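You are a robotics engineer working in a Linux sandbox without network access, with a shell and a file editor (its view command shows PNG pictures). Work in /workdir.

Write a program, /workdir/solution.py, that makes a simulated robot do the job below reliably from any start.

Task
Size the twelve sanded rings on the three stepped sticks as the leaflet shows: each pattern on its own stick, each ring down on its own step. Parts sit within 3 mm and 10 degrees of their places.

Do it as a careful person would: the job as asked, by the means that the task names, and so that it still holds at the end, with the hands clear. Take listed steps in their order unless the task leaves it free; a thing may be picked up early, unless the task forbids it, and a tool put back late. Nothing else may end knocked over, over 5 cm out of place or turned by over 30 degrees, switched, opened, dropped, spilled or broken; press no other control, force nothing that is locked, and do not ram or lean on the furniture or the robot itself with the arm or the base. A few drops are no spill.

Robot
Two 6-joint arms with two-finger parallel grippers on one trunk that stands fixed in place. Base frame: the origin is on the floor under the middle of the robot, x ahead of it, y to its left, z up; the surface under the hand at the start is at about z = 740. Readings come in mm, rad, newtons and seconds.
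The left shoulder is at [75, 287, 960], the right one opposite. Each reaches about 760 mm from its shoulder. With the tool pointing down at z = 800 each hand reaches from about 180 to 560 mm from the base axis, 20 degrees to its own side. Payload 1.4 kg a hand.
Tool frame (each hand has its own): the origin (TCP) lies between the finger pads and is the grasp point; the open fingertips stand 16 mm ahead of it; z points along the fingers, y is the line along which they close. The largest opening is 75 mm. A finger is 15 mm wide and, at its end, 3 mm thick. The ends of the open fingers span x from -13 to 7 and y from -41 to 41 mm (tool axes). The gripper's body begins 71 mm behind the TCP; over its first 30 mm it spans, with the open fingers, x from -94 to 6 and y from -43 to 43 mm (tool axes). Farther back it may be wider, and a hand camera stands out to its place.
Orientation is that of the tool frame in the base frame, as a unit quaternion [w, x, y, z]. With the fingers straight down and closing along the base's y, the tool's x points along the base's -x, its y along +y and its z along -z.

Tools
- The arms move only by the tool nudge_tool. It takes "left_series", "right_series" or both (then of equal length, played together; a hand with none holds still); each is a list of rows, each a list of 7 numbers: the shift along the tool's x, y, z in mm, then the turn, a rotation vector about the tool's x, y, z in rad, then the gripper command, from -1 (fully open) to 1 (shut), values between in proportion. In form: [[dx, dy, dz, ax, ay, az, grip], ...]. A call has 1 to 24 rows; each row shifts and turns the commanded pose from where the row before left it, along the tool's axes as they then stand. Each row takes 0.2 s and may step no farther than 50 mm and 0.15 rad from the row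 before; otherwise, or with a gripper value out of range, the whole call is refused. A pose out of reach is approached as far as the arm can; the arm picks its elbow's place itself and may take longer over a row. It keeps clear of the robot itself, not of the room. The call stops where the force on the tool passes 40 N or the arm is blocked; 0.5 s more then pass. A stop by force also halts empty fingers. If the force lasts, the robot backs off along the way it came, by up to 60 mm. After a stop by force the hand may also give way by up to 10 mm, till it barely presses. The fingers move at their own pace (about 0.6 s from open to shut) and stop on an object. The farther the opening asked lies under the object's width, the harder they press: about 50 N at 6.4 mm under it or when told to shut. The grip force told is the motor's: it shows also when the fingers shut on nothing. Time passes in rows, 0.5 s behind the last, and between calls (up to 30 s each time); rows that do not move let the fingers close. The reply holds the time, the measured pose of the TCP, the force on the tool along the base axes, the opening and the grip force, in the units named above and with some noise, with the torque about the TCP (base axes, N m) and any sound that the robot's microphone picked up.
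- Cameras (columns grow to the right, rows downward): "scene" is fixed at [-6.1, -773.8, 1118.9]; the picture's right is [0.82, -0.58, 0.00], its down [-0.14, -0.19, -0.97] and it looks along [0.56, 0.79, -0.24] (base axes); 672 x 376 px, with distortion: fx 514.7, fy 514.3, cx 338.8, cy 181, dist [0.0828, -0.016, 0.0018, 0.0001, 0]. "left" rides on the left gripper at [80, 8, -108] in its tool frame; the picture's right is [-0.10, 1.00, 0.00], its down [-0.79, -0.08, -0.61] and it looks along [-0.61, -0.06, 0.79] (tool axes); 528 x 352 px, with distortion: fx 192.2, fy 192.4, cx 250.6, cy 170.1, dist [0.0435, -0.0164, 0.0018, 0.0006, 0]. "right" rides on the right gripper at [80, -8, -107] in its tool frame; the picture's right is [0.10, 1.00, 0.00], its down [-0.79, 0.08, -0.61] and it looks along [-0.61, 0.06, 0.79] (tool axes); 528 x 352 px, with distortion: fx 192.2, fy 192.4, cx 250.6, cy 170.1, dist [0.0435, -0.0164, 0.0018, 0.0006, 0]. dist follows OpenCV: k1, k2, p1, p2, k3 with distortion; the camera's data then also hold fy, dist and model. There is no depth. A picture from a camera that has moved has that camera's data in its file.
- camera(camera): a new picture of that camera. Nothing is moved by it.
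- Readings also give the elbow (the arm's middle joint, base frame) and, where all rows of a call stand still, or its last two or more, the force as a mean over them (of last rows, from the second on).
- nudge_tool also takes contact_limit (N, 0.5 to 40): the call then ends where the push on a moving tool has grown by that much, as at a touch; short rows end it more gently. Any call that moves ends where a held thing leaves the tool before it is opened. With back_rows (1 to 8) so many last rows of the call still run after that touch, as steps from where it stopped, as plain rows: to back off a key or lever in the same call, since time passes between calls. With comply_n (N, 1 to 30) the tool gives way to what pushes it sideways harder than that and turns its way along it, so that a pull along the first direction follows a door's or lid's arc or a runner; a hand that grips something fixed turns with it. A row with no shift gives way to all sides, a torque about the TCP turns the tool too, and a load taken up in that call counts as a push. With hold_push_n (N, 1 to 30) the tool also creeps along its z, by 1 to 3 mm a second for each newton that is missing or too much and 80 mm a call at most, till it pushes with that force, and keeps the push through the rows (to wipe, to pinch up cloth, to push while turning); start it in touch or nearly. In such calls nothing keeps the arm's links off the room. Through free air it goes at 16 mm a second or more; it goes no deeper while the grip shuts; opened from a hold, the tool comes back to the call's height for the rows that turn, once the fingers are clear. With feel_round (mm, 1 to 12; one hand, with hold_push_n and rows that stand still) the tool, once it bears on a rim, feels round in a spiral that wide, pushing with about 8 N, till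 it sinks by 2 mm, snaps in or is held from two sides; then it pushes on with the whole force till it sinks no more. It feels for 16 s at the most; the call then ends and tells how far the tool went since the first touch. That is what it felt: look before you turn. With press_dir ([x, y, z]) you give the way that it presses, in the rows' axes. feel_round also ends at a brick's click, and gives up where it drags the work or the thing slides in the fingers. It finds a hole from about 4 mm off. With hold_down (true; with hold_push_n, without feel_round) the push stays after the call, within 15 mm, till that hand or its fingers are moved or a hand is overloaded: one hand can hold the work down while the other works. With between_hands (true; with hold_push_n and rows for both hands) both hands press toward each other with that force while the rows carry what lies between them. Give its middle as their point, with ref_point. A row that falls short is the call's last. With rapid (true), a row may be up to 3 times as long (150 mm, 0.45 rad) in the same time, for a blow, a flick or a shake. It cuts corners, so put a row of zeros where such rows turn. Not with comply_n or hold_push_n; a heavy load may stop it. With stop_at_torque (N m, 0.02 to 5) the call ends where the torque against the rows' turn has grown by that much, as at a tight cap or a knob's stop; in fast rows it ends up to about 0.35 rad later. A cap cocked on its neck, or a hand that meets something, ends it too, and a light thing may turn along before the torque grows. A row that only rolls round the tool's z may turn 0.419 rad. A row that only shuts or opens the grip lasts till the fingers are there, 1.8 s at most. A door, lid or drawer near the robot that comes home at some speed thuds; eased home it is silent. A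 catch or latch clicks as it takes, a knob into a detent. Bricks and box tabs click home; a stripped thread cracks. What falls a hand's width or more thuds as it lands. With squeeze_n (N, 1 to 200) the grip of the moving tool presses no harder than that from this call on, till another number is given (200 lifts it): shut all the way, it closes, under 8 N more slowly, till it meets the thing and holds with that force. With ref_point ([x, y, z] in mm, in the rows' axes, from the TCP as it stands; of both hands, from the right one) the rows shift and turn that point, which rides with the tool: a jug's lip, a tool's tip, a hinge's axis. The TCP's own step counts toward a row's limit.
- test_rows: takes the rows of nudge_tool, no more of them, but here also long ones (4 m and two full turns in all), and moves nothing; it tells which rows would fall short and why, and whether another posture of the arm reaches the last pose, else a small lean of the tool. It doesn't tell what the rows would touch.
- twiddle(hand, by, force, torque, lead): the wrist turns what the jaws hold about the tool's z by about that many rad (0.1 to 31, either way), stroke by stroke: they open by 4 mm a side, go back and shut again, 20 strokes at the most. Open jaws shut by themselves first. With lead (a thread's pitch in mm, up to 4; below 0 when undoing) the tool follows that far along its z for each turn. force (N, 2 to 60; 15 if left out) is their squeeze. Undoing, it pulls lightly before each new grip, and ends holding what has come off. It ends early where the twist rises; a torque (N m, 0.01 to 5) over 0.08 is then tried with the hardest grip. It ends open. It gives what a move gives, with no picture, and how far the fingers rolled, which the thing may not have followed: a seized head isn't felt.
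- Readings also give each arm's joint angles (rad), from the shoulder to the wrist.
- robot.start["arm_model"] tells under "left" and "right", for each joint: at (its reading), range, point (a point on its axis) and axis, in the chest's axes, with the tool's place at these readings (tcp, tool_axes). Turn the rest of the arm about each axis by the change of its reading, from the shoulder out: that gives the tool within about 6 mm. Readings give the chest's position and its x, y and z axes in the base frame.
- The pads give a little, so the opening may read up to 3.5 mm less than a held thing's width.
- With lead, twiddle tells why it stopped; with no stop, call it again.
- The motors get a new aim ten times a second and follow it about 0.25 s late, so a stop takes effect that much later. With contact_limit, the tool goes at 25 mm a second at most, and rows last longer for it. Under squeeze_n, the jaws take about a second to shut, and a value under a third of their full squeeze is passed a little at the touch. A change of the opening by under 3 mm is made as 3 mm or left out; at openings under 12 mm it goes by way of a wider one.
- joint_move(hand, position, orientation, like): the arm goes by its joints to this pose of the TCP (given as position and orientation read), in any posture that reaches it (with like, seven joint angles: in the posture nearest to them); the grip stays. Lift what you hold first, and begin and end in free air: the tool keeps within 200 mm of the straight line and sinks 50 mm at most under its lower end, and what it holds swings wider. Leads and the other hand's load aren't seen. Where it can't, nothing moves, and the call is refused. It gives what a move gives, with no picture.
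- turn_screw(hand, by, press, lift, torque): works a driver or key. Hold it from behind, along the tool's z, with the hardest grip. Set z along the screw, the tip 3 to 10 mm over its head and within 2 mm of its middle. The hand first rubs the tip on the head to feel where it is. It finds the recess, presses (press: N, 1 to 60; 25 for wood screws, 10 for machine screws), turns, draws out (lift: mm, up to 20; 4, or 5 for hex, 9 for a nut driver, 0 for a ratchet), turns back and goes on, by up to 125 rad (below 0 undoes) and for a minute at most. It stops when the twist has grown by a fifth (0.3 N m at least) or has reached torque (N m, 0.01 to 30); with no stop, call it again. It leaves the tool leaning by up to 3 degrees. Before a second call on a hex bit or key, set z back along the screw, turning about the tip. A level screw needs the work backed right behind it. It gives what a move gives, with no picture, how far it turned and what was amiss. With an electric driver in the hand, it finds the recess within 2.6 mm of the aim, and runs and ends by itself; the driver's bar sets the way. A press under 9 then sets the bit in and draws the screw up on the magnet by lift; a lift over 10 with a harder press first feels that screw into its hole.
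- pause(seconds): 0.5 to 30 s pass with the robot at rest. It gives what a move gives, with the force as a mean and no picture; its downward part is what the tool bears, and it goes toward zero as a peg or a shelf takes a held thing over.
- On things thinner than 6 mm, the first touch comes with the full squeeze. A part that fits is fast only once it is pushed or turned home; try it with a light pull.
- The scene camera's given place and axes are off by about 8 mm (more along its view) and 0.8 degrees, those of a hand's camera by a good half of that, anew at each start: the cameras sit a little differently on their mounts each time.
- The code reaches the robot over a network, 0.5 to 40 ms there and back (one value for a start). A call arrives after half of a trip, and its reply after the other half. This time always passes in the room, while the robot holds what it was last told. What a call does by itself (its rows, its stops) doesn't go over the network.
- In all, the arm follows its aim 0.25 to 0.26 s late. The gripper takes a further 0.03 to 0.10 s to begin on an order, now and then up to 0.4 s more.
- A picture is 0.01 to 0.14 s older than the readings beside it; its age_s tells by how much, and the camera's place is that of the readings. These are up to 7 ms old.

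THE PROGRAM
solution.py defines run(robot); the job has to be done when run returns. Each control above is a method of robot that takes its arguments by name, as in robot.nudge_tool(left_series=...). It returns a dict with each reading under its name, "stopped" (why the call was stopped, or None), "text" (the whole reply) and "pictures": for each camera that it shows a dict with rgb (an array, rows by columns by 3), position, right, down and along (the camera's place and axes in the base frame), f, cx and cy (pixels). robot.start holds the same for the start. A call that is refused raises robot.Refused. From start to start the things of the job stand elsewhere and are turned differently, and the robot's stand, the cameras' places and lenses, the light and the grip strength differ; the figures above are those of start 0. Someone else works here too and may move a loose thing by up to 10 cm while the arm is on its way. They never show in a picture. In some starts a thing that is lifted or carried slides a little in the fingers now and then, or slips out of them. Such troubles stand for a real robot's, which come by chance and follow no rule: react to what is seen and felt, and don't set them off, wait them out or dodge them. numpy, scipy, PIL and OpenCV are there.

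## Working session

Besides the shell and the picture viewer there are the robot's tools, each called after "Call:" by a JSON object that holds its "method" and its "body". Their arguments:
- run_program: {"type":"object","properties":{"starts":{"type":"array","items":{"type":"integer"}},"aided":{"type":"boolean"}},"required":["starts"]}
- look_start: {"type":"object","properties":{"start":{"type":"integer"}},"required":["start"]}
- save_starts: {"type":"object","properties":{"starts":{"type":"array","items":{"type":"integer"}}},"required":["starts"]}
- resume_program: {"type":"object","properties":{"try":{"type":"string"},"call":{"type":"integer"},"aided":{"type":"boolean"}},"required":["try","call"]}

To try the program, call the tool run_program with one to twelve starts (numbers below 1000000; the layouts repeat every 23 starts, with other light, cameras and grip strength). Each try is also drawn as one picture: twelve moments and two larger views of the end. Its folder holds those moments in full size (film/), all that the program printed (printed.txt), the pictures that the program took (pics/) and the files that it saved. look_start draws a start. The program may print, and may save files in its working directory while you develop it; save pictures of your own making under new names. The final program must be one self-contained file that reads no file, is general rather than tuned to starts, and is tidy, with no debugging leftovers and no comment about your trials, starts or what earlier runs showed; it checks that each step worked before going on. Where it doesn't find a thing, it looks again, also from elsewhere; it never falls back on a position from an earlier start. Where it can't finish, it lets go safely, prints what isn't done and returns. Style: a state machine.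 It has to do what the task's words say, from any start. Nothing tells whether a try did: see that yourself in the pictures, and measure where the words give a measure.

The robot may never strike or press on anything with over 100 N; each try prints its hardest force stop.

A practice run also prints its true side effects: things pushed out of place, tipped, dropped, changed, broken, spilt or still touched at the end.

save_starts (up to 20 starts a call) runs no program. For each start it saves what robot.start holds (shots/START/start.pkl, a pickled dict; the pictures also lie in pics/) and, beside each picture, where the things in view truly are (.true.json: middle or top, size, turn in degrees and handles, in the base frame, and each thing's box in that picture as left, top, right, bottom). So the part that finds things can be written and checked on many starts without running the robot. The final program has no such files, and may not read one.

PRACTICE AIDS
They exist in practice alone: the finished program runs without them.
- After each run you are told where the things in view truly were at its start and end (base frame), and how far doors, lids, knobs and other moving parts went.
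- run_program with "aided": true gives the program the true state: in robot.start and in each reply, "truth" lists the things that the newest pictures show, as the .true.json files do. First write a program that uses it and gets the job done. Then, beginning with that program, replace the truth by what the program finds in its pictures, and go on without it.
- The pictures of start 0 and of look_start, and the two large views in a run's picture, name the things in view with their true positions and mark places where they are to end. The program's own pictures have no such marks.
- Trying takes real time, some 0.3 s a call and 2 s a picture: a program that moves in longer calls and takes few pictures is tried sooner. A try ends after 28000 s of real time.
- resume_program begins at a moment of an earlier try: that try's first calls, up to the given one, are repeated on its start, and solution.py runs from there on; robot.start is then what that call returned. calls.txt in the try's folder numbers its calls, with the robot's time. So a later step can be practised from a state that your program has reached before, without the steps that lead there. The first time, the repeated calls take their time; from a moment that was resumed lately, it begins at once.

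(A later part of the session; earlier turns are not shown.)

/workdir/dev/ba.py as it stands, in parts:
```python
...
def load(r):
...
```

View /workdir/runs/032_start1042/film.png

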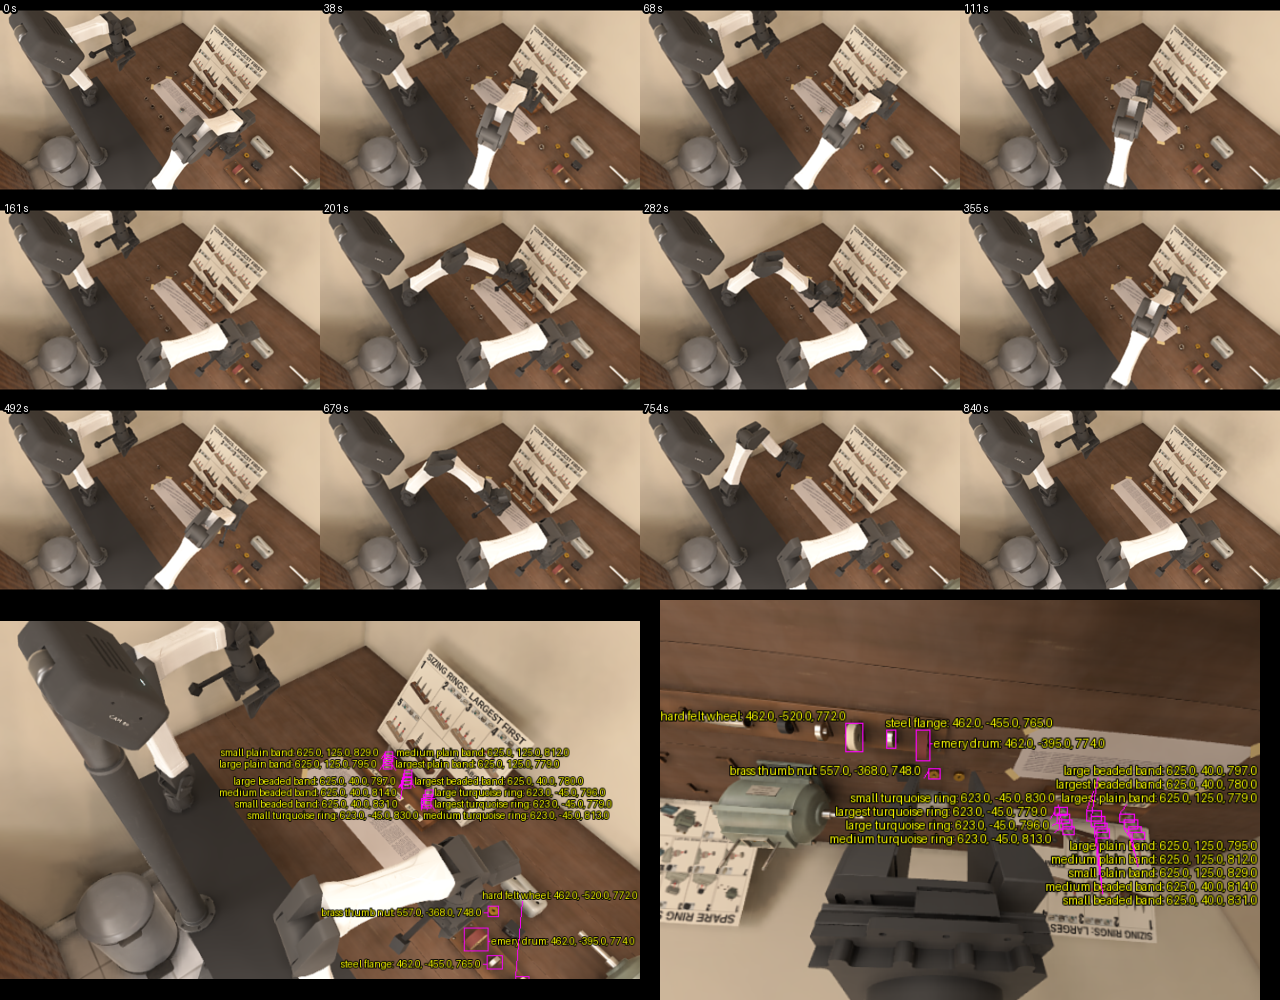

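```bash
cd /workdir && ls runs/032_start1042/pics | grep png | tr '\n' ' '; echo; sed -n 140,215p runs/032_start1042/calls.txt | tr '\n' ';'; echo; sed -n 690,735p solution.py; sed -n 776,1326p solution.py
```

```text
000_left.png 000_right.png 000_scene.png 005_right.png 008_right.png 014_left.png 017_left.png 021_right.png 022_right.png 024_right.png 027_right.png 031_left.png 033_left.png 035_left.png 041_right.png 043_right.png 045_right.png 048_right.png 050_right.png 053_right.png 055_right.png 059_left.png 062_left.png 064_left.png 067_left.png 069_left.png 071_left.png 074_left.png 079_right.png 092_right.png 113_right.png 118_left.png 128_left.png 156_left.png 165_left.png 191_left.png 201_left.png 223_left.png 227_right.png 236_right.png 255_right.png 257_right.png 266_right.png 289_left.png 302_left.png 332_right.png 348_right.png 352_right.png 360_right.png 376_right.png 379_left.png 392_left.png 412_left.png 426_left.png 444_left.png 457_left.png 460_right.png 471_right.png 492_right.png 495_left.png 506_left.png 527_left.png 535_left.png 
140 238.2 s nudge_tool;141 239.3 s nudge_tool;142 240.4 s nudge_tool;143 241.5 s nudge_tool;144 243.5 s nudge_tool;145 245.0 s nudge_tool;146 246.1 s nudge_tool;147 248.2 s nudge_tool;148 250.0 s nudge_tool;149 251.5 s nudge_tool;150 252.8 s nudge_tool;151 253.9 s nudge_tool;152 256.1 s nudge_tool;153 257.8 s nudge_tool;154 259.1 s nudge_tool;155 260.2 s nudge_tool;156 262.4 s nudge_tool;157 264.1 s nudge_tool;158 265.8 s nudge_tool;159 268.8 s nudge_tool;160 268.8 s camera;161 269.9 s nudge_tool;162 272.2 s nudge_tool;163 273.6 s nudge_tool;164 274.7 s nudge_tool;165 276.8 s nudge_tool;166 278.2 s nudge_tool;167 281.5 s nudge_tool;168 283.8 s nudge_tool;169 283.9 s camera;170 285.0 s nudge_tool;171 286.8 s nudge_tool;172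 287.9 s nudge_tool;173 290.0 s nudge_tool;174 291.1 s nudge_tool;175 292.3 s nudge_tool;176 293.4 s nudge_tool;177 294.1 s joint_move;178 296.3 s nudge_tool;179 300.1 s nudge_tool;180 301.4 s nudge_tool;181 302.5 s nudge_tool;182 303.9 s nudge_tool;183 305.0 s nudge_tool;184 306.1 s nudge_tool;185 307.2 s nudge_tool;186 308.4 s nudge_tool;187 309.5 s nudge_tool;188 311.0 s nudge_tool;189 313.1 s nudge_tool;190 313.2 s camera;191 318.8 s nudge_tool;192 323.8 s nudge_tool;193 323.8 s camera;194 325.2 s nudge_tool;195 327.3 s nudge_tool;196 328.8 s nudge_tool;197 331.0 s nudge_tool;198 332.3 s nudge_tool;199 334.8 s nudge_tool;200 337.2 s nudge_tool;201 337.2 s camera;202 338.4 s nudge_tool;203 340.1 s nudge_tool;204 342.2 s nudge_tool;205 344.1 s nudge_tool;206 345.7 s nudge_tool;207 347.0 s nudge_tool;208 348.1 s nudge_tool;209 349.3 s nudge_tool;210 350.4 s nudge_tool;211 351.5 s nudge_tool;212 353.6 s nudge_tool;213 355.4 s nudge_tool;214 356.7 s nudge_tool;215 357.8 s nudge_tool;
        self.follow(path[1:], opening, rest)

    def settle(self, pose, tolerance=1.5, tries=5):
        """Mends a small miss, sparing the joints that would have to reverse; returns what is left."""
        (p, R), scale = tool_at(pose), np.repeat([1, 100], 3)
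        for _ in range(tries):
            _, axes, motion = self.forward(self.q)
            if np.linalg.norm((self.pose() - pose)[:3]) < tolerance or self.push > self.BEARING:
                break
            reach = pose[:3] - p
            motion[:3] += np.cross(motion[3:].T, reach).T
            motion, miss = motion * scale[:, None], np.r_[(pose - self.pose())[:3], turn_of(R @ axes.T)] * scale
            way, cost = self.aim - self.q - self.friction.mean(0), np.full(6, 60.0)
            for _ in range(3):
                step = np.linalg.solve(motion.T @ motion + np.diag(cost ** 2), motion.T @ miss)
                cost = np.where(step * way < 0, 60 + 3.5e6 * self.FRICTION ** 2, cost)
            self.follow([self.q + step], rest=2)
        return (self.pose() - pose)[:3]

    def fingers(self, opening):
        """Eases off any push, then opens or shuts the fingers; returns the opening they come to."""
        self.run([self.q + np.clip(self.aim - self.q, *self.lead_range())], opening, rest=4 if opening else 7)
        return self.opening

    def lead_range(self):
        """How far each joint's aim may lie below and above its reading without moving it."""
        return self.friction.mean(0) + np.outer([-0.4, 0.4], self.friction[1] - self.friction[0])

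    def follow(self, path, opening=None, rest=1):
        """Runs through the joint readings, aiming ahead of each by the joints' friction."""
        before, slack, aims = self.q, self.slack, []
        q, lead, extra, (low, high) = before, self.aim - before, self.stuck, self.lead_range()
        for target in path:
            lead = np.clip(lead + 600 * self.FRICTION * (target - q),
                           np.minimum(lead + np.minimum(extra, 0), low), np.maximum(lead + np.maximum(extra, 0), high))
            aims.append(target + np.clip(lead, -self.FRICTION - 0.025, self.FRICTION + 0.025))
            q, extra, slack = target, 0, np.clip(slack + (target - q) / 0.003, -1, 1)
        self.run(aims, opening, rest)
        asked, moved, self.slack = q - before, self.q - before, slack
        self.stuck = 0.3 * self.FRICTION * np.sign(asked) * (np.abs(asked) > 0.001) * (moved * asked < 0.3 * asked ** 2)
        if np.abs(asked).max() < 0.04 * (len(path) + rest):
            slid = np.array([[-1], [1]]) * moved * (moved * slack > 0) > 0.006
            self.friction += 0.15 * slid * np.clip(self.aim - self.q - self.friction, -0.01, 0.01)

    def rows_to(self, aim):
        """Rows that take the commanded pose to an aim, each making up for the rounding of the last."""
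        shot.located = self.locator.locate(self, shot)
        shot.p, shot.R = within(shot.p, self.locator.stand), turn(-self.locator.stand[2] * UP) @ shot.R
        return shot

    def calibrate(self):
        """Finds the camera's true seat on the hand from pictures of the fingers; False if none fits."""
        views = []
        for opening in (75, 25):
            self.run([], opening, rest=10)
            views.append((self.picture(), self.opening))
        fits = [self.fit_mount(views, np.r_[shift, np.zeros(4)]) for shift in product(range(-12, 13, 6), repeat=2)]
        share, mount = max(fits, key=lambda fit: fit[0])
        if share > 0.7:
            self.mount = mount
        return share > 0.7

    def fit_mount(self, views, change):
        """Fits the fingers' outlines from a guessed change of the seat; gives the share that fits and the seat."""
        spans = [(0.35, 0.95, 6), (0.08, 0.92, 6), (0.2, 0.8, 4), (0.5, 0.5, 1), (0.12, 0.9, 6), (0.08, 0.9, 8)]
        brights = [(0, -1, 0)] * 3 + [(0.6, 0, 0.8)] + [(0, 1, 0)] * 2
        marks = np.array([(a + part * (b - a), unit(b - a), bright)
                          for a, b, span, bright in zip(FINGER, FINGER[1:], spans, brights)
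                          for part in np.linspace(*span)])
        (p, R), stiffness = self.mount, np.diag(1 / np.array([3.5, 3.5, 8, 0.005, 0.005, 0.005]) ** 2)
        for reach in (24, 24, 16, 10, 6, 4, 4):
            information, pull, misses = stiffness.copy(), -stiffness @ change, []
            for shot, opening in views:
                shot.p, shot.R = p + R @ change[:3], R @ turn(change[3:])
                finger = marks + [[0, opening / 2, 0], [0, 0, 0], [0, 0, 0]]
                points, along, bright = np.vstack([finger, finger * [1, -1, 1]]).transpose(1, 0, 2)
                found, across, off = shot.edges(points, along, bright, reach)
                slope = shot.slope(points[found], across)
                drift = -np.hstack([slope @ R, np.cross(points[found] - shot.p, slope) @ R])
                weighted = drift.T / (0.25 + reach ** 2 / 360 + off ** 2 / 4)
                information, pull = information + weighted @ drift, pull + weighted @ off
                misses += list(np.abs(off))
            change = change + np.linalg.solve(information, pull)
        share = np.sum(np.array(misses) < 1) / (2 * len(marks) * len(views))
        return share, (p + R @ change[:3], R @ turn(change[3:]))


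# ------------------------------------------------------------------------------------ planning

DEG = np.pi / 180
ABOVE = TIP + 12
BODY = 185
Plan = namedtuple("Plan", "arm ring pick drop opening")


@cache
def hand_points(opening):
    """Points on the fingers, the gripper's body and its camera, in the tool's axes."""
    finger = [(x, opening / 2 + part * np.interp(-z, (-16, 12, 50), (3, 7.5, 23)), z)
              for z in range(16, -71, -7) for x in np.linspace(0.89 * z - 19, 6.3, (42 - z) // 8) for part in (0, 1)]
    body = list(product(range(-94, 7, 20), (14, 43), range(-71, -200, -20)))
    camera = [(88, 8, -118) + 19 * unit(v) for v in product((-1, 0, 1), repeat=3) if any(v)]
    half = np.array(finger + body + camera)
    return np.vstack([half, half * [1, -1, 1]])


def backed(pose, distance, rise=0):
    return np.r_[pose[:3] - distance * radial(pose[3]) + rise * UP, pose[3:]]


def eye_of(arm, pose):
    p, R = tool_at(pose)
    return p + R @ arm.mount[0]


def aiming(arm, pick):
    """The pose over a ring from which the camera sees it well."""
    return backed(pick, 0, max(32, 105 + pick[2] - eye_of(arm, pick)[2]))


class Planner:
    """Finds poses and routes that the arms can reach and that touch nothing."""

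    def __init__(self, locator, bench, arms):
        self.locator, self.bench, self.arms = locator, bench, arms
        self.entries = cache(self.entries)

    def from_base(self, x, y, z, heading=0, tilt=10 * DEG):
        return np.r_[within([x, y, z], self.locator.stand), heading - self.locator.stand[2], tilt]

    def clear(self, pose, opening, margin, ring=None, stick=None):
        """Whether the hand keeps the margin from everything but the given ring or stick.

        It has to stay ahead of the robot's body, and high beside the work area, where other things may stand.
        """
        p, R = tool_at(pose)
        points = p + hand_points(round(opening)) @ R.T
        x, y, z = points.T
        z = np.clip(pose[2], z - margin, z)
        base = placed(points, self.locator.stand)
        behind, beside, _ = within(base, self.locator.leaflet).T
        posts = np.array([(0, at, 12, TIP) for at in STICK_Y if at != stick]
                         + [(*other.spot[:2], other.radius + 2, other.spot[2] + 13)
                            for other in self.bench.rings if other is not ring]).T[..., None]
        return not (np.any((np.hypot(x - posts[0], y - posts[1]) < posts[2] + margin) & (z < posts[3]))
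                    or np.any((x > STAND[0] - margin) & (x < STAND[1] + margin)
                              & (np.abs(y) < STAND[3] + margin) & (z < STAND_TOP))
                    or np.any((np.abs(beside) < 215 + margin) & (behind + margin > z * np.tan(LEAFLET_LEAN)))
                    or np.any((np.abs(y) > max(380, abs(pose[1]) + 40)) & (z < 75))
                    or np.abs(y).max() > 495 or base[:, 0].min() < BODY)

    def reaches(self, arm, pose):
        """The joint readings for a pose that leaves some reach to spare and keeps off the other arm."""
        if placed(pose[:3], self.locator.stand)[1] * arm.sign < -190:
            return None
        return arm.solve(np.r_[pose[:3] + 4 * radial(arm.outward(pose)), pose[3:]])

    def workable(self, arm, pose, opening, margin, ring):
        return (self.clear(pose, opening, margin, ring)
                and all(self.reaches(arm, each) is not None for each in (pose, aiming(arm, pose))))

    def route(self, arm, goal, opening):
        """The lowest clear way from where the hand is: up, across and down."""
        start = arm.pose()
        detour = self.from_base(430, 200 * arm.sign, 160)
        for height, via in [(height, []) for height in (28, 50, 90, 160)] + [(160, [detour])]:
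            way = [raised(start, max(start[2], height)), *via, raised(goal, max(goal[2], height))]
            if all(self.clear(pose, opening, 10) for a, b in zip(way, way[1:]) for pose in between(a, b, 15)):
                break
        return way + [goal]

    def view(self, spot, swing):
        """An arm and a pose that look down on a spot, from a side that differs by swing; or None."""
        for tilt, arm in product(np.arange(5, 46, 10) * DEG, self.arms):
            if placed(spot, self.locator.stand)[1] * arm.sign > -40:
                pose = np.r_[0, 0, 0, arm.outward(spot) + swing, tilt]
                pose[:3] = spot - (90 + 110 * tilt) * radial(pose[3]) + 175 * UP - eye_of(arm, pose)
                if self.clear(pose, 75, 15) and self.reaches(arm, pose) is not None:
                    return arm, pose
        return None

    def entries(self, pattern):
        """The ways in which a hand can go down a stick, as (cost, arm, heading, tilt), best first."""
        found, foot = [], np.array([0, STICK_Y[pattern], SEATS[0]])
        for arm, swing, tilt in product(self.arms, range(-50, 51, 5), (40, 45, 50, 55)):
            pose = np.r_[foot, arm.outward(foot) + swing * DEG, tilt * DEG]
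            if abs(pose[3]) < 45 * DEG and self.clear(pose, 40, 5, stick=foot[1]):
                q = self.reaches(arm, raised(pose, ABOVE))
                if q is not None:
                    found.append((0.4 * abs(swing) + 1.5 * (tilt - 40) + 80 * max(1 - q[2], 0), arm, *pose[3:]))
        return sorted(found, key=lambda entry: entry[0])

    @staticmethod
    def strain(arm, pose):
        """How awkward a pose on the bench is for an arm."""
        return 0.4 * abs(pose[3] - arm.outward(pose)) / DEG + 5 * max(pose[4] / DEG - 45, 0)

    def threadings(self, ring, slot):
        """Ways to take a ring straight to its step, a stone toward the labels, as (cost, arm, pick, drop)."""
        pattern, size = slot
        if pattern == 0 and ring.stone is None:
            return
        for cost, arm, heading, tilt in self.entries(pattern):
            drop = np.array([0, STICK_Y[pattern], SEATS[size], heading, tilt])
            headings = ([heading + wrap(ring.stone - np.pi)] if pattern == 0
                        else arm.outward(ring.spot) + np.arange(-90, 91, 15) * DEG)
            for pick in (np.r_[ring.spot, h, tilt + lean * DEG] for h in headings for lean in (0, -5, 5)):
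                if pick[4] < 51 * DEG and abs(pick[3] - arm.outward(pick)) < 100 * DEG:
                    yield cost + self.strain(arm, pick) + 4 * abs(pick[4] - tilt) / DEG, arm, pick, drop

    def free_spots(self, ring):
        """Places between the arms with room for a ring, best first."""
        spots = np.array([self.from_base(x, y, 0)[:3] for x in range(360, 521, 20) for y in range(-140, 141, 20)])
        others = np.array([other.spot for other in self.bench.rings if other is not ring] + [np.zeros(3)])
        room = np.linalg.norm(spots[:, None] - others, axis=2).min(1)
        cost = np.linalg.norm(spots - self.from_base(420, 0, 0)[:3], axis=1) + 8 * np.maximum(65 - room, 0)
        best = []
        for spot in spots[np.argsort(cost)]:
            if all(np.linalg.norm(spot - other) > 50 for other in best):
                best.append(spot)
        return best[:3]

    def shifts(self, ring, slot):
        """Ways to set a ring down between the arms, a stone turned toward the robot, as (cost, arm, pick, drop)."""
< truncated lines 227-255 >
                        and workable(arm, tuple(pick), gap) and (drop[2] > 0 or workable(arm, tuple(drop), gap))):
                    return Plan(arm, ring, pick, drop, DIAMETERS[slot[1]] + gap)
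        return None

    def way_down(self, arm, ring):
        """A pose at which the arm can set down the ring that it holds, or None."""
        tilt = min(arm.pose()[4], 48 * DEG)
        drops = [np.r_[spot, arm.outward(spot) + swing * DEG, tilt]
                 for swing in (0, -30, 30, -60, 60) for spot in self.free_spots(ring)]
        return next((drop for drop in drops if self.workable(arm, drop, 40, 5, ring)), None)


# --------------------------------------------------------------------------------------- the job

VIEWS = [(-290, -260), (-180, -260), (-70, -260), (30, -250), (-70, -80), (-180, -80), (-290, -80),
         (-290, 80), (-180, 80), (-70, 80), (30, 250), (-70, 260), (-180, 260), (-290, 260)]
SEARCHES = [((-40, 0), -35 * DEG), ((50, 0), 35 * DEG), ((0, 0), 0), ((25, 80), 0), ((25, -80), 0)]
TRIES = 40


class Job:
    """The state machine. Each state is a method that returns the next one, or None at the end."""

    def __init__(self, robot):
        self.refused, self.locator, self.bench = robot.Refused, Locator(), Bench()
        self.arms = [Arm(robot, side, self.locator) for side in ("right", "left")]
        self.planner = Planner(self.locator, self.bench, self.arms)
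        self.slots = [(pattern, size) for size in range(4) for pattern in range(3)]
        self.undone = list(self.slots)
        self.plan = None                    # how the ring in work is being moved
        self.seen = []                      # the rings that the last look showed, until the hand moves on
        self.width = None                   # the opening at which a ring is held
        self.resume = self.calibrate        # the state that follows a recovery
        self.tries = self.searches = self.stops = 0

    def run(self):
        state = self.calibrate
        while state is not None:
            try:
                state = state()
            except (Blocked, self.refused):
                self.stops += 1
                state = self.recover if self.stops < TRIES else self.abandon if self.stops < TRIES + 3 else None
        for pattern, size in self.undone:
            print(f"Not done: the {SIZES[size]} {PATTERNS[pattern]} ring is not in its place.")

    # Helpers

    def parking(self, arm):
        return self.planner.from_base(310, 360 * arm.sign, 260)

    def travel(self, arm, goal, opening=None):
        """Takes an arm to a pose, after parking the other one."""
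        if arm is not self.arm:
            self.travel(self.arm, self.parking(self.arm))
            self.arm = arm
        self.seen = []
        arm.move(*self.planner.route(arm, goal, opening or arm.opening), opening=opening, rest=2)

    def look(self):
        self.seen = self.bench.observe(self.arm.look(), on_stand=self.searches > 0)

    def view(self, spot, swing=0):
        view = self.planner.view(spot, swing) or self.planner.view(spot, 0)
        if view:
            self.travel(*view, opening=75)
            self.look()

    def shares(self):
        """The ring for each open slot, where one fits well enough."""
        return {slot: ring for slot, (ring, cost) in self.bench.assign(self.slots).items() if cost < 15}

    def at_hand(self, arm, pick):
        """Whether the hand hovers where it can go straight down to this pick."""
        off = self.arm.pose() - aiming(arm, pick)
        return arm is self.arm and np.linalg.norm(off[:2]) < 14 and abs(off[2]) < 30 and np.abs(off[3:]).max() < 8 * DEG

    def holding(self):
        return self.width is not None and abs(self.arm.opening - self.width) < 5

    def check_hold(self):
        if not self.holding():
            raise Blocked("the ring has left the fingers")

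    def release(self):
        self.width = None
        self.arm.fingers(self.plan.opening)

    def lower(self, pose):
        """Eases the hand down to a pose; False if something keeps it off."""
        arm = self.arm
        arm.move(backed(pose, 0, 11), stride=10, rest=2)
        arm.settle(raised(pose, min(arm.pose()[2], pose[2] + 11)), tolerance=2.5, tries=3)
        arm.move(backed(pose, 0, 1), stride=5, rest=2)
        return np.linalg.norm(arm.settle(raised(pose, min(arm.pose()[2], pose[2])))) < 4

    def gauge(self, pose):
        """Shuts the fingers round a stick; gives the greatest width from this pose upward."""
        arm = self.arm
        for _ in range(4):
            arm.move(pose, stride=6, rest=2)
            arm.settle(pose, tolerance=2.2, tries=4)
            arm.fingers(0)
            if abs(arm.pose()[2] - pose[2]) < 3:
                return arm.opening
            self.release()
            arm.move(backed(pose, 0, 12), stride=8)
        raise Blocked("the hand does not come to the height to feel at")

    # States

    def calibrate(self):
        """Finds how each camera sits on its hand, with the fingers seen against the wall."""
        for arm in self.arms:
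            self.arm = arm
            arm.move(self.parking(arm))
            for heading, tilt in ((0, 65), (-25, 60), (15, 50)):
                arm.move(self.planner.from_base(400, 360 * arm.sign, 310, heading * DEG * arm.sign, tilt * DEG))
                calibrated = arm.calibrate()
                if calibrated:
                    break
            arm.move(self.parking(arm), opening=75)
            if not calibrated:
                print(f"The {arm.side} camera does not show the fingers as expected.")
                return None
        return self.find_stand

    def find_stand(self):
        """Finds the stand by its labels and the paper strip, and then the leaflet behind it."""
        self.resume = self.find_stand
        locator, views = self.locator, [(400, 220, 190, -10, 10), (400, 0, 170, -15, 10), (490, 100, 170, -15, 30)]
        for first, way in product(range(len(views)), (1, -1)):
            locator.forget()
            shots = []
            for arm in self.arms[::way]:
                self.arm = arm
                for x, y, z, heading, tilt in views[first:] + views[:first]:
                    arm.move(self.planner.from_base(x, y * arm.sign, z, heading * DEG * arm.sign, tilt * DEG), rest=2)
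                    if not locator.known:
                        locator.search(0, [arm.look()], (0, 0), (110, 150), 6)
                    shots.append(arm.look())
                if len(locator.known) == 1:
                    locator.search(1, shots, (70, 0), (45, 180), 5)
                arm.move(self.parking(arm))
            if sum(shot.located for shot in shots) >= 5:
                return self.survey
        return None

    def survey(self):
        """Looks over the whole bench."""
        self.resume = self.choose
        for x, y in VIEWS:
            self.view(np.array([x, y, 0.0]))
        return self.choose

    def search(self):
        """Looks for missing rings, starting under the hand, from other places each time."""
        (dx, dy), swing = SEARCHES[self.searches % len(SEARCHES)]
        self.searches += 1
        here, spots = self.arm.pose()[:3] * [1, 1, 0], [np.array([x + dx, y + dy, 0.0]) for x, y in VIEWS]
        for spot in sorted([here] + spots, key=lambda spot: np.linalg.norm(spot - here)):
            self.view(spot, swing)
            if len(self.shares()) == len(self.slots):
                break
        return self.choose

    def choose(self):
        """Decides which ring is next and how to take it."""
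        self.resume, self.tries = self.choose, self.tries + 1
        if not self.slots:
            return self.finish
        if self.tries > TRIES:
            return self.give_up
        slot, shares = self.slots[0], self.shares()
        if slot not in shares:
            return self.search if self.searches < 2 * len(SEARCHES) else self.give_up
        if len(shares) < len(self.slots) and self.searches < 2:
            return self.search
        ring = shares[slot]
        self.plan = self.planner.plan(ring, slot, self.at_hand)
        if self.plan is None:
            self.bench.forget(ring)
            return self.search
        return self.grasp if ring in self.seen and self.at_hand(self.plan.arm, self.plan.pick) else self.aim

    def aim(self):
        """Looks closely at the ring from just over it."""
        arm, ring, pick, _, opening = self.plan
        ring.shunned.append(pick[3])
        self.travel(arm, aiming(arm, pick), opening)
        self.look()
        if ring in self.seen:
            ring.shunned.pop()
        else:
            self.view(ring.spot)
            if ring not in self.seen:
                self.bench.forget(ring)
        return self.choose

    def grasp(self):
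        """Goes down round the ring, shuts the fingers and checks the ring's size between them."""
        arm, ring, pick, drop, opening = self.plan
        self.seen = []
        ring.shunned.append(pick[3])
        arm.move(aiming(arm, pick), opening=opening, stride=10, rest=0)
        if not self.lower(pick) or not DIAMETERS[-1] - 1.5 < arm.fingers(0) < DIAMETERS[0] + 5:
            return self.let_go
        self.width = arm.opening
        ring.widths.append(self.width)
        ring.shunned.pop()
        if drop[2] > 0 and self.shares().get(self.slots[0]) is not ring:
            return self.let_go
        arm.move(backed(pick, 0, 28), stride=12)
        self.check_hold()
        return self.thread if drop[2] > 0 else self.set_down

    def set_down(self):
        """Puts the ring down where it is easier to take."""
        arm, ring, pick, drop, _ = self.plan
        self.travel(arm, backed(drop, 0, 28))
        self.check_hold()
        self.lower(drop)
        ring.carried(arm.pose()[:3] * [1, 1, 0], drop[3] - pick[3])
        return self.let_go

    def let_go(self):
        """Leaves the ring on the bench and sees how it lies."""
        self.release()
        self.arm.move(aiming(self.arm, self.arm.pose()), stride=15, rest=2)
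        self.look()
        return self.choose

    def thread(self):
        """Carries the ring over the stick's tip and down to just over its step."""
        arm, drop = self.arm, self.plan.drop
        above = raised(drop, ABOVE)
        self.travel(arm, raised(backed(drop, 85), 50))
        self.check_hold()
        self.resume = self.check
        arm.move(backed(above, 45, 6), above, stride=25, rest=2)
        arm.look()
        arm.settle(above, tolerance=2)
        self.check_hold()
        for z, tolerance in ((TIP - 18, 2), (drop[2] + STEP + 4, 1.5)):
            arm.move(raised(drop, z), stride=8, rest=2)
            if arm.settle(raised(drop, z), tolerance, tries=3)[2] > 6:
                raise Blocked("the ring does not go down the stick")
            self.check_hold()
        return self.seat

    def seat(self):
        """Lowers the ring the last step and lets go."""
        self.arm.move(backed(self.plan.drop, 0, 3), stride=4, rest=2)
        self.release()
        return self.check

    def check(self):
        """Feels that the ring is on its own step and is not wedged on the shoulder over it."""
        (arm, ring, _, drop, opening), (pattern, size) = self.plan, self.slots[0]
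        least, self.tries = DIAMETERS[size] - 0.8, self.tries + 1
        if self.tries > TRIES:
            arm.move(backed(drop, 50, 30), stride=12)
            return self.give_up
        if np.linalg.norm((arm.pose() - drop)[:2]) > 12:
            self.travel(arm, backed(drop, 50, STEP), opening)
        if self.gauge(backed(drop, 0, HEIGHTS[pattern] + 3.5)) > least:
            return self.unwedge
        self.release()
        seated = self.gauge(backed(drop, 0, 3.5)) > least
        self.release()
        arm.move(backed(drop, 35, 22), stride=12, rest=2)
        self.bench.forget(ring)
        if not seated:
            return self.choose
        return self.face_stone if PATTERNS[pattern] == "stone" else self.tick_off

    def unwedge(self):
        """Lifts a wedged ring off the shoulder and lets it slide down by itself."""
        self.width = self.arm.opening
        self.arm.move(backed(self.plan.drop, 0, STEP + 13), stride=5, rest=2)
        self.release()
        return self.check

    def face_stone(self):
        """Turns a stone ring on its stick until the stone faces the label."""
        arm, drop = self.arm, self.plan.drop
        stone, blue = find_stone(arm.look(), drop[:3], DIAMETERS[self.slots[0][1]] / 2,
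                                 np.pi + drop[3] + np.linspace(-1.5, 1.5, 87))
        swing = wrap(np.pi - stone) if blue.max() > 0.16 else np.pi
        if abs(swing) < 5 * DEG:
            return self.tick_off
        half = np.r_[0, 0, 0, np.clip(swing / 2, -20 * DEG, 20 * DEG), 0]
        arm.move(backed(drop - half, 0, 8), stride=12)
        self.gauge(backed(drop - half, 0, 3.5))
        arm.move(backed(drop + half, 0, 5), stride=12, rest=2)
        self.release()
        return self.check

    def tick_off(self):
        self.undone.remove(self.slots.pop(0))
        self.tries = self.searches = self.stops = 0
        return self.choose

    def give_up(self):
        """Leaves a stick whose next ring cannot be placed, as the smaller ones would block it."""
        self.slots = [slot for slot in self.slots if slot[0] != self.slots[0][0]]
        self.tries = self.searches = 0
        return self.choose

    def recover(self):
        """After a stop or a slip: frees the hand, and sets down a ring that it still holds."""
        arm = self.arm
        arm.anchor()
        pose, at_stick = arm.pose(), self.resume == self.check
        if self.holding() and pose[2] > 8:
            drop = self.planner.way_down(arm, self.plan.ring) if self.stops < TRIES / 2 else None
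            if drop is not None:
                arm.move(raised(pose, max(pose[2], ABOVE) if at_stick else pose[2] + 20), stride=10)
                self.plan, self.resume = self.plan._replace(drop=drop), self.choose
                return self.set_down
            self.lower(raised(pose, self.plan.drop[2]))
        elif self.width is not None and not self.holding():
            self.bench.forget(self.plan.ring)
        self.width = None
        arm.fingers(max(arm.opening, 40))
        if pose[2] < ABOVE:
            near_body = placed(pose[:3], self.locator.stand)[0] < 2 * BODY
            arm.move(backed(arm.pose(), -15 if near_body else 15, 25), stride=10, rest=2)
        return self.resume

    def abandon(self):
        """Ends a job that is stopped again and again, with the fingers open."""
        self.arm.fingers(max(self.arm.opening, 40))
        return self.finish

    def finish(self):
        """Takes the hand clear of the work."""
        self.travel(self.arm, self.parking(self.arm), 75)
        return None


def run(robot):
    Job(robot).run()
```

```bash
cd /workdir && ls runs/032_start1042/film; python3 - <<'E'
import json,glob,cv2,numpy as np
d='runs/032_start1042/pics/'
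ims=[]
for n in ['156_left','165_left','191_left','201_left']:
    j=json.load(open(d+n+'.json')); print(n,{k:(np.round(v,2).tolist() if k in('position','along') else v) for k,v in j.items() if k in('position','along','age_s')})
    im=cv2.imread(d+n+'.png'); im=cv2.resize(im,None,fx=1.6,fy=1.6,interpolation=cv2.INTER_CUBIC); cv2.putText(im,n,(5,20),0,0.7,(0,255,255),2); ims.append(im)
cv2.imwrite('/tmp/s1042.png',np.vstack([np.hstack(ims[:2]),np.hstack(ims[2:])]))
E
grep -n camera runs/032_start1042/calls.txt | sed -n 28,42p; ls dev
```

```text
00_0s.png
01_38s.png
02_68s.png
03_111s.png
04_161s.png
05_201s.png
06_282s.png
07_355s.png
08_492s.png
09_679s.png
10_754s.png
11_840s.png
156_left {'position': [300.4, 332.9, 845.7], 'along': [0.97, -0.02, -0.25], 'age_s': 0.03}
165_left {'position': [502.8, 179.5, 933.3], 'along': [0.88, -0.39, -0.27], 'age_s': 0.049}
191_left {'position': [471.1, 220.8, 841.9], 'along': [0.94, 0.34, -0.09], 'age_s': 0.032}
201_left {'position': [497.3, 9.6, 897.6], 'along': [0.93, -0.38, -0.0], 'age_s': 0.025}
92:92 154.9 s camera
96:96 167.1 s camera
104:104 180.8 s camera
129:129 219.3 s camera
137:137 232.7 s camera
160:160 268.8 s camera
169:169 283.9 s camera
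190:190 313.2 s camera
193:193 323.8 s camera
201:201 337.2 s camera
219:219 363.2 s camera
221:221 366.6 s camera
229:229 380.5 s camera
250:250 419.6 s camera
263:263 438.7 s camera
acc.pkl
an1.py
ba.py
build.py
c1.py
c2.py
cache.py
calib.pkl
common.py
d1.py
d2.py
d3.py
d4.py
d5.py
det.pkl
dims.json
e1.py
e2.py
e3.py
edgelib.py
exlib.py
f1.py
f2.py
f3.py
f4.py
faults.py
feat.pkl
final_candidate_1.py
final_candidate_2.py
fing.pkl
fingfit.pkl
fix.py
g1.py
g2.py
g3.py
g3.txt
g4.py
g5.py
g6.py
geo.py
k1.py
k2.py
k3.py
k4.py
k5.py
k6.py
kin.pkl
kin.py
loc.py
m1.py
m2.py
m3.py
m4.py
mont.py
p0.py
p1.py
p2.py
p3.py
r1.py
replay.py
replay2.py
rp.py
s1.py
spy.py
stands.pkl
t1.py
t2.py
t3.py
t4.py
t5.py
t6.py
t7.py
t8.py
t9.py
trace.py
v1.py
v10.py
v2.py
v3.py
v4.py
v5.py
v6.py
v7.py
v8.py
v9.py
vis0.py
x1.py
x2.py
x3.py
x4.py
```

View /tmp/s1042.png

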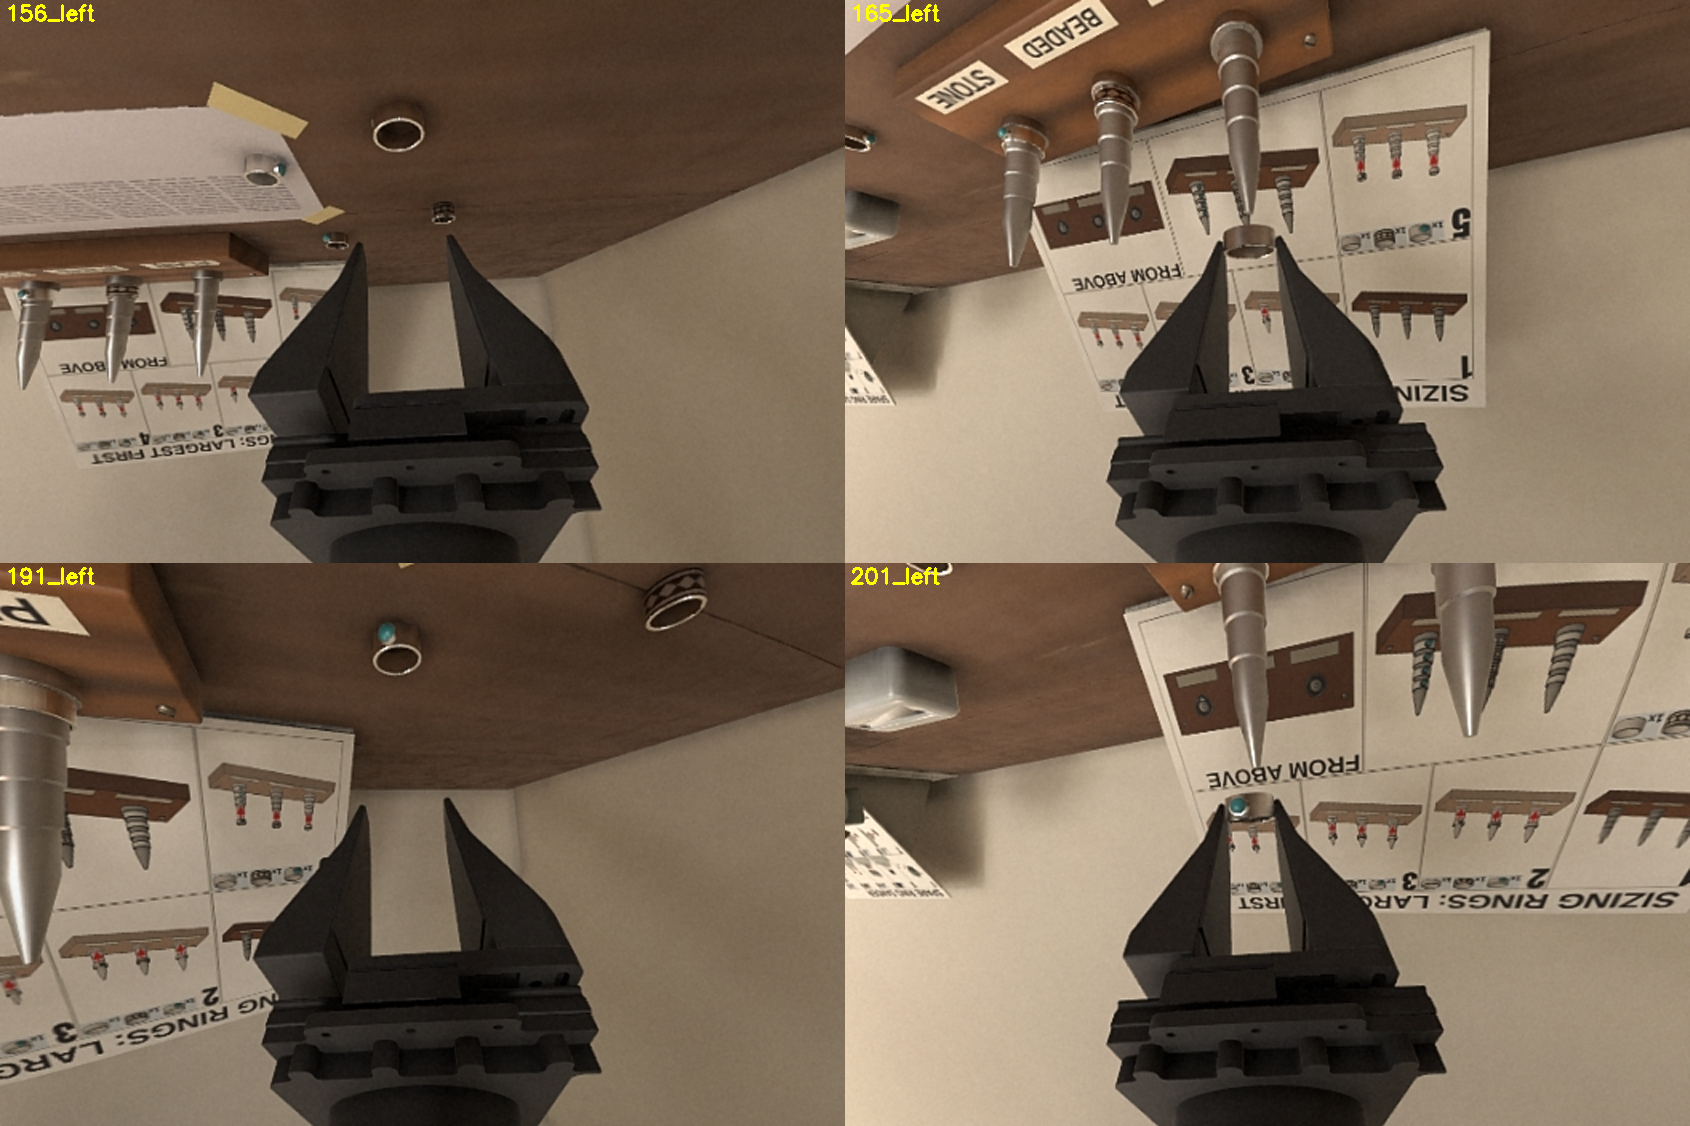

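```bash
cd /workdir && python3 - <<'E'
import json,glob,cv2,numpy as np
d='runs/032_start1042/pics/'
ims=[]
for n in ['201_left','223_left','227_right','236_right']:
    j=json.load(open(d+n+'.json')); print(n,{k:(np.round(v,2).tolist() if k in('position','along') else v) for k,v in j.items() if k in('position','along','age_s')})
    im=cv2.imread(d+n+'.png'); im=cv2.resize(im,None,fx=1.6,fy=1.6,interpolation=cv2.INTER_CUBIC); cv2.putText(im,n,(5,20),0,0.7,(0,255,255),2); ims.append(im)
cv2.imwrite('/tmp/s1042b.png',np.vstack([np.hstack(ims[:2]),np.hstack(ims[2:])]))
E
cat dev/build.py; cat dev/trace.py; cat dev/spy.py
```

```text
201_left {'position': [497.3, 9.6, 897.6], 'along': [0.93, -0.38, -0.0], 'age_s': 0.025}
223_left {'position': [328.7, 104.3, 843.3], 'along': [0.7, -0.71, -0.11], 'age_s': 0.039}
227_right {'position': [282.7, -32.2, 851.6], 'along': [0.96, 0.26, -0.12], 'age_s': 0.038}
236_right {'position': [500.9, -110.8, 923.4], 'along': [0.88, 0.47, -0.1], 'age_s': 0.04}
"""python3 dev/build.py [extra dev files...] : builds solution.py from src (+ dev extras)"""
import sys,re,os
parts=[p for p in ['src/a_core.py','src/b_rings.py','src/c_arm.py','src/d_plan.py','src/e_job.py'] if os.path.exists('/workdir/'+p)]+sys.argv[1:]
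out=[]
for p in parts:
    s=open('/workdir/'+p).read()
    s=re.sub(r'^from (a_core|b_rings|c_arm|d_plan|e_job) import \*\n','',s,flags=re.M)
    out.append(s.strip('\n'))
open('/workdir/solution.py','w').write('\n\n\n'.join(out)+'\n')
compile(open('/workdir/solution.py').read(),'solution.py','exec'); print('built',sum(o.count('\n')+3 for o in out),'lines')
import pickle,time,traceback
np.set_printoptions(precision=1,suppress=True,linewidth=200)
PN=('turquoise ring','beaded band','plain band')
class Spy:
    def __init__(s,r): s.r=r; s.start=r.start; s.Refused=r.Refused; s.log=[('start',{},r.start)]; s.T={}; s.note(r.start)
    def note(s,o):
        for t in o.get('truth',[]): s.T[t['name']]=t
        if 'left_position' in o: s.last=o
    def __getattr__(s,n):
        def f(**k):
            try: o=getattr(s.r,n)(**k)
            except s.Refused as e: s.say('   !! refused',n,str(e)[:200]); raise
            s.log.append((n,k,o)); s.note(o)
            if o.get('stopped') or 'out of reach' in o['text']: s.say('   !!',o.get('stopped'),o['text'][:150].replace('\n',' '))
            if 'sound' in o['text'] or 'heard' in o['text']: s.say('   snd',[l for l in o['text'].split('\n') if 'sound' in l or 'heard' in l])
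            return o
        return f
def run(robot):
    r=Spy(robot); f=open('log.txt','w'); counts={}; t0=time.process_time()
    def say(*a): print(len(r.log)-1,'%.0fs'%r.last['clock'],*a,file=f,flush=True)
    r.say=say; job=Job(r); events=[]
    def stand():
        lo=job.locator; return np.array([min((625,675),key=lambda x:abs(x-lo.stand[0])),min((-60,-10,40,90),key=lambda x:abs(x-lo.stand[1])),740.])
    def true(slot):
        t=r.T.get(SIZES[slot[1]]+' '+PN[slot[0]])
        if t is None: return ''
        c=np.array(t['centre'])-stand()-(2*radial(np.radians(t['yaw']-90)) if slot[0]==0 else 0)-HEIGHTS[slot[0]]/2*UP
        return 'T %s tilt %d'%(c,t['tilt'])+(' stone %.0f'%np.degrees(wrap(np.radians(t['yaw']-90))) if slot[0]==0 else '')
    def wrapped(name):
        fn=getattr(job,name)
        def g():
            counts[name]=counts.get(name,0)+1; slot=job.slots[0] if job.slots else None; i0=len(r.log)
            try: nxt=fn()
            except Exception as e:
                say(name,'RAISED',repr(e),job.arm.pose()[:3]); counts['X '+str(e)[:25]]=counts.get('X '+str(e)[:25],0)+1
                if not isinstance(e,(Blocked,r.Refused)): say(traceback.format_exc())
                raise
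            a=job.arm; p=a.pose(); x=''
            if name=='choose' and job.plan and nxt in (job.aim,job.grasp):
                pl=job.plan; C=pl.ring.costs(); own=C[slot]; C[slot]=99
                x='%s %s pick %s %s drop %s %s op %d st %s margin %.1f'%(slot,pl.arm.side,pl.pick[:3],pl.pick[3:]/DEG,pl.drop[:3],pl.drop[3:]/DEG,pl.opening,None if pl.ring.stone is None else round(pl.ring.stone/DEG),C.min()-own)
            elif name in('survey','search'): x='%d rings'%len(job.bench.rings)
            elif name=='find_stand': x='%s %s'%(job.locator.stand*[1,1,1/DEG],job.locator.leaflet*[1,1,1/DEG])
            else: x='at %s %s op %.1f F %.0f'%(p[:3],p[3:]/DEG,a.opening,a.push)
            events.append((name,i0,len(r.log),slot,job.plan and (job.plan.pick,job.plan.drop)))
            say(name,'->',nxt and nxt.__name__,x,true(slot) if slot and name in ('aim','thread','face_stone','let_go','tick_off','search','check') else '')
            return nxt
        g.__name__=name; setattr(job,name,g)
    for n in 'calibrate find_stand survey search choose aim grasp let_go set_down thread seat check unwedge face_stone tick_off give_up recover abandon finish'.split():
        if hasattr(job,n): wrapped(n)
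    job.resume=job.calibrate
    if 'inject' in globals(): inject(job,r,say)
    for a in job.arms:
        def watch(a):
            lk,cal=a.look,a.calibrate
            def look():
                s=lk()
                if not s.located and job.locator.known: say('   unlocated',a.side,a.pose()[:3]); counts['X unlocated']=counts.get('X unlocated',0)+1
                return s
            def calibrate():
                m=a.mount; ok=cal(); say('   calib',a.side,ok,(a.mount[0]-m[0])@m[1],a.opening)
                if not ok: counts['X calib']=counts.get('X calib',0)+1
                return ok
            a.look,a.calibrate=look,calibrate
        watch(a)
    g0=job.gauge
    def gauge(p): w=g0(p); say('   gauge z',round(p[2]),'w',w,'off',(job.arm.pose()-p)[:3]); return w
    job.gauge=gauge
    global find_stone
    fs=find_stone
    def find_stone(shot,foot,radius,angles):
        o=fs(shot,foot,radius,angles)
        if len(angles)!=72: say('   stone seen %.1f str %.2f'%(wrap(o[0]-np.pi)/DEG,o[1].max()),shot.located)
        return o
    try: job.run()
    finally:
        pickle.dump(r.log,open('log.pkl','wb')); pickle.dump(events,open('events.pkl','wb'))
        print('t %.0f calls %d cpu %.0f'%(r.last['clock'],len(r.log),time.process_time()-t0),{k:v for k,v in counts.items() if k[0]=='X' or k in ('search','aim','set_down','unwedge','face_stone','give_up')})
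import pickle,time
np.set_printoptions(precision=1,suppress=True,linewidth=170)
class Spy:
    def __init__(s,r): s.r=r; s.start=r.start; s.Refused=r.Refused; s.log=[('start',{},r.start)]; s.T={}; s.note(r.start)
    def note(s,o):
        for t in o.get('truth',[]): s.T[t['name']]=t
        if 'left_position' in o: s.last=o
    def __getattr__(s,n):
        def f(**k):
            o=getattr(s.r,n)(**k); s.log.append((n,k,o)); s.note(o); return o
        return f
def run(robot):
    r=Spy(robot); f=open('log.txt','w')
    def say(*a): print(len(r.log)-1,*a,file=f,flush=True)
    try: experiment(r,say)
    finally: pickle.dump(r.log,open('log.pkl','wb'))
```

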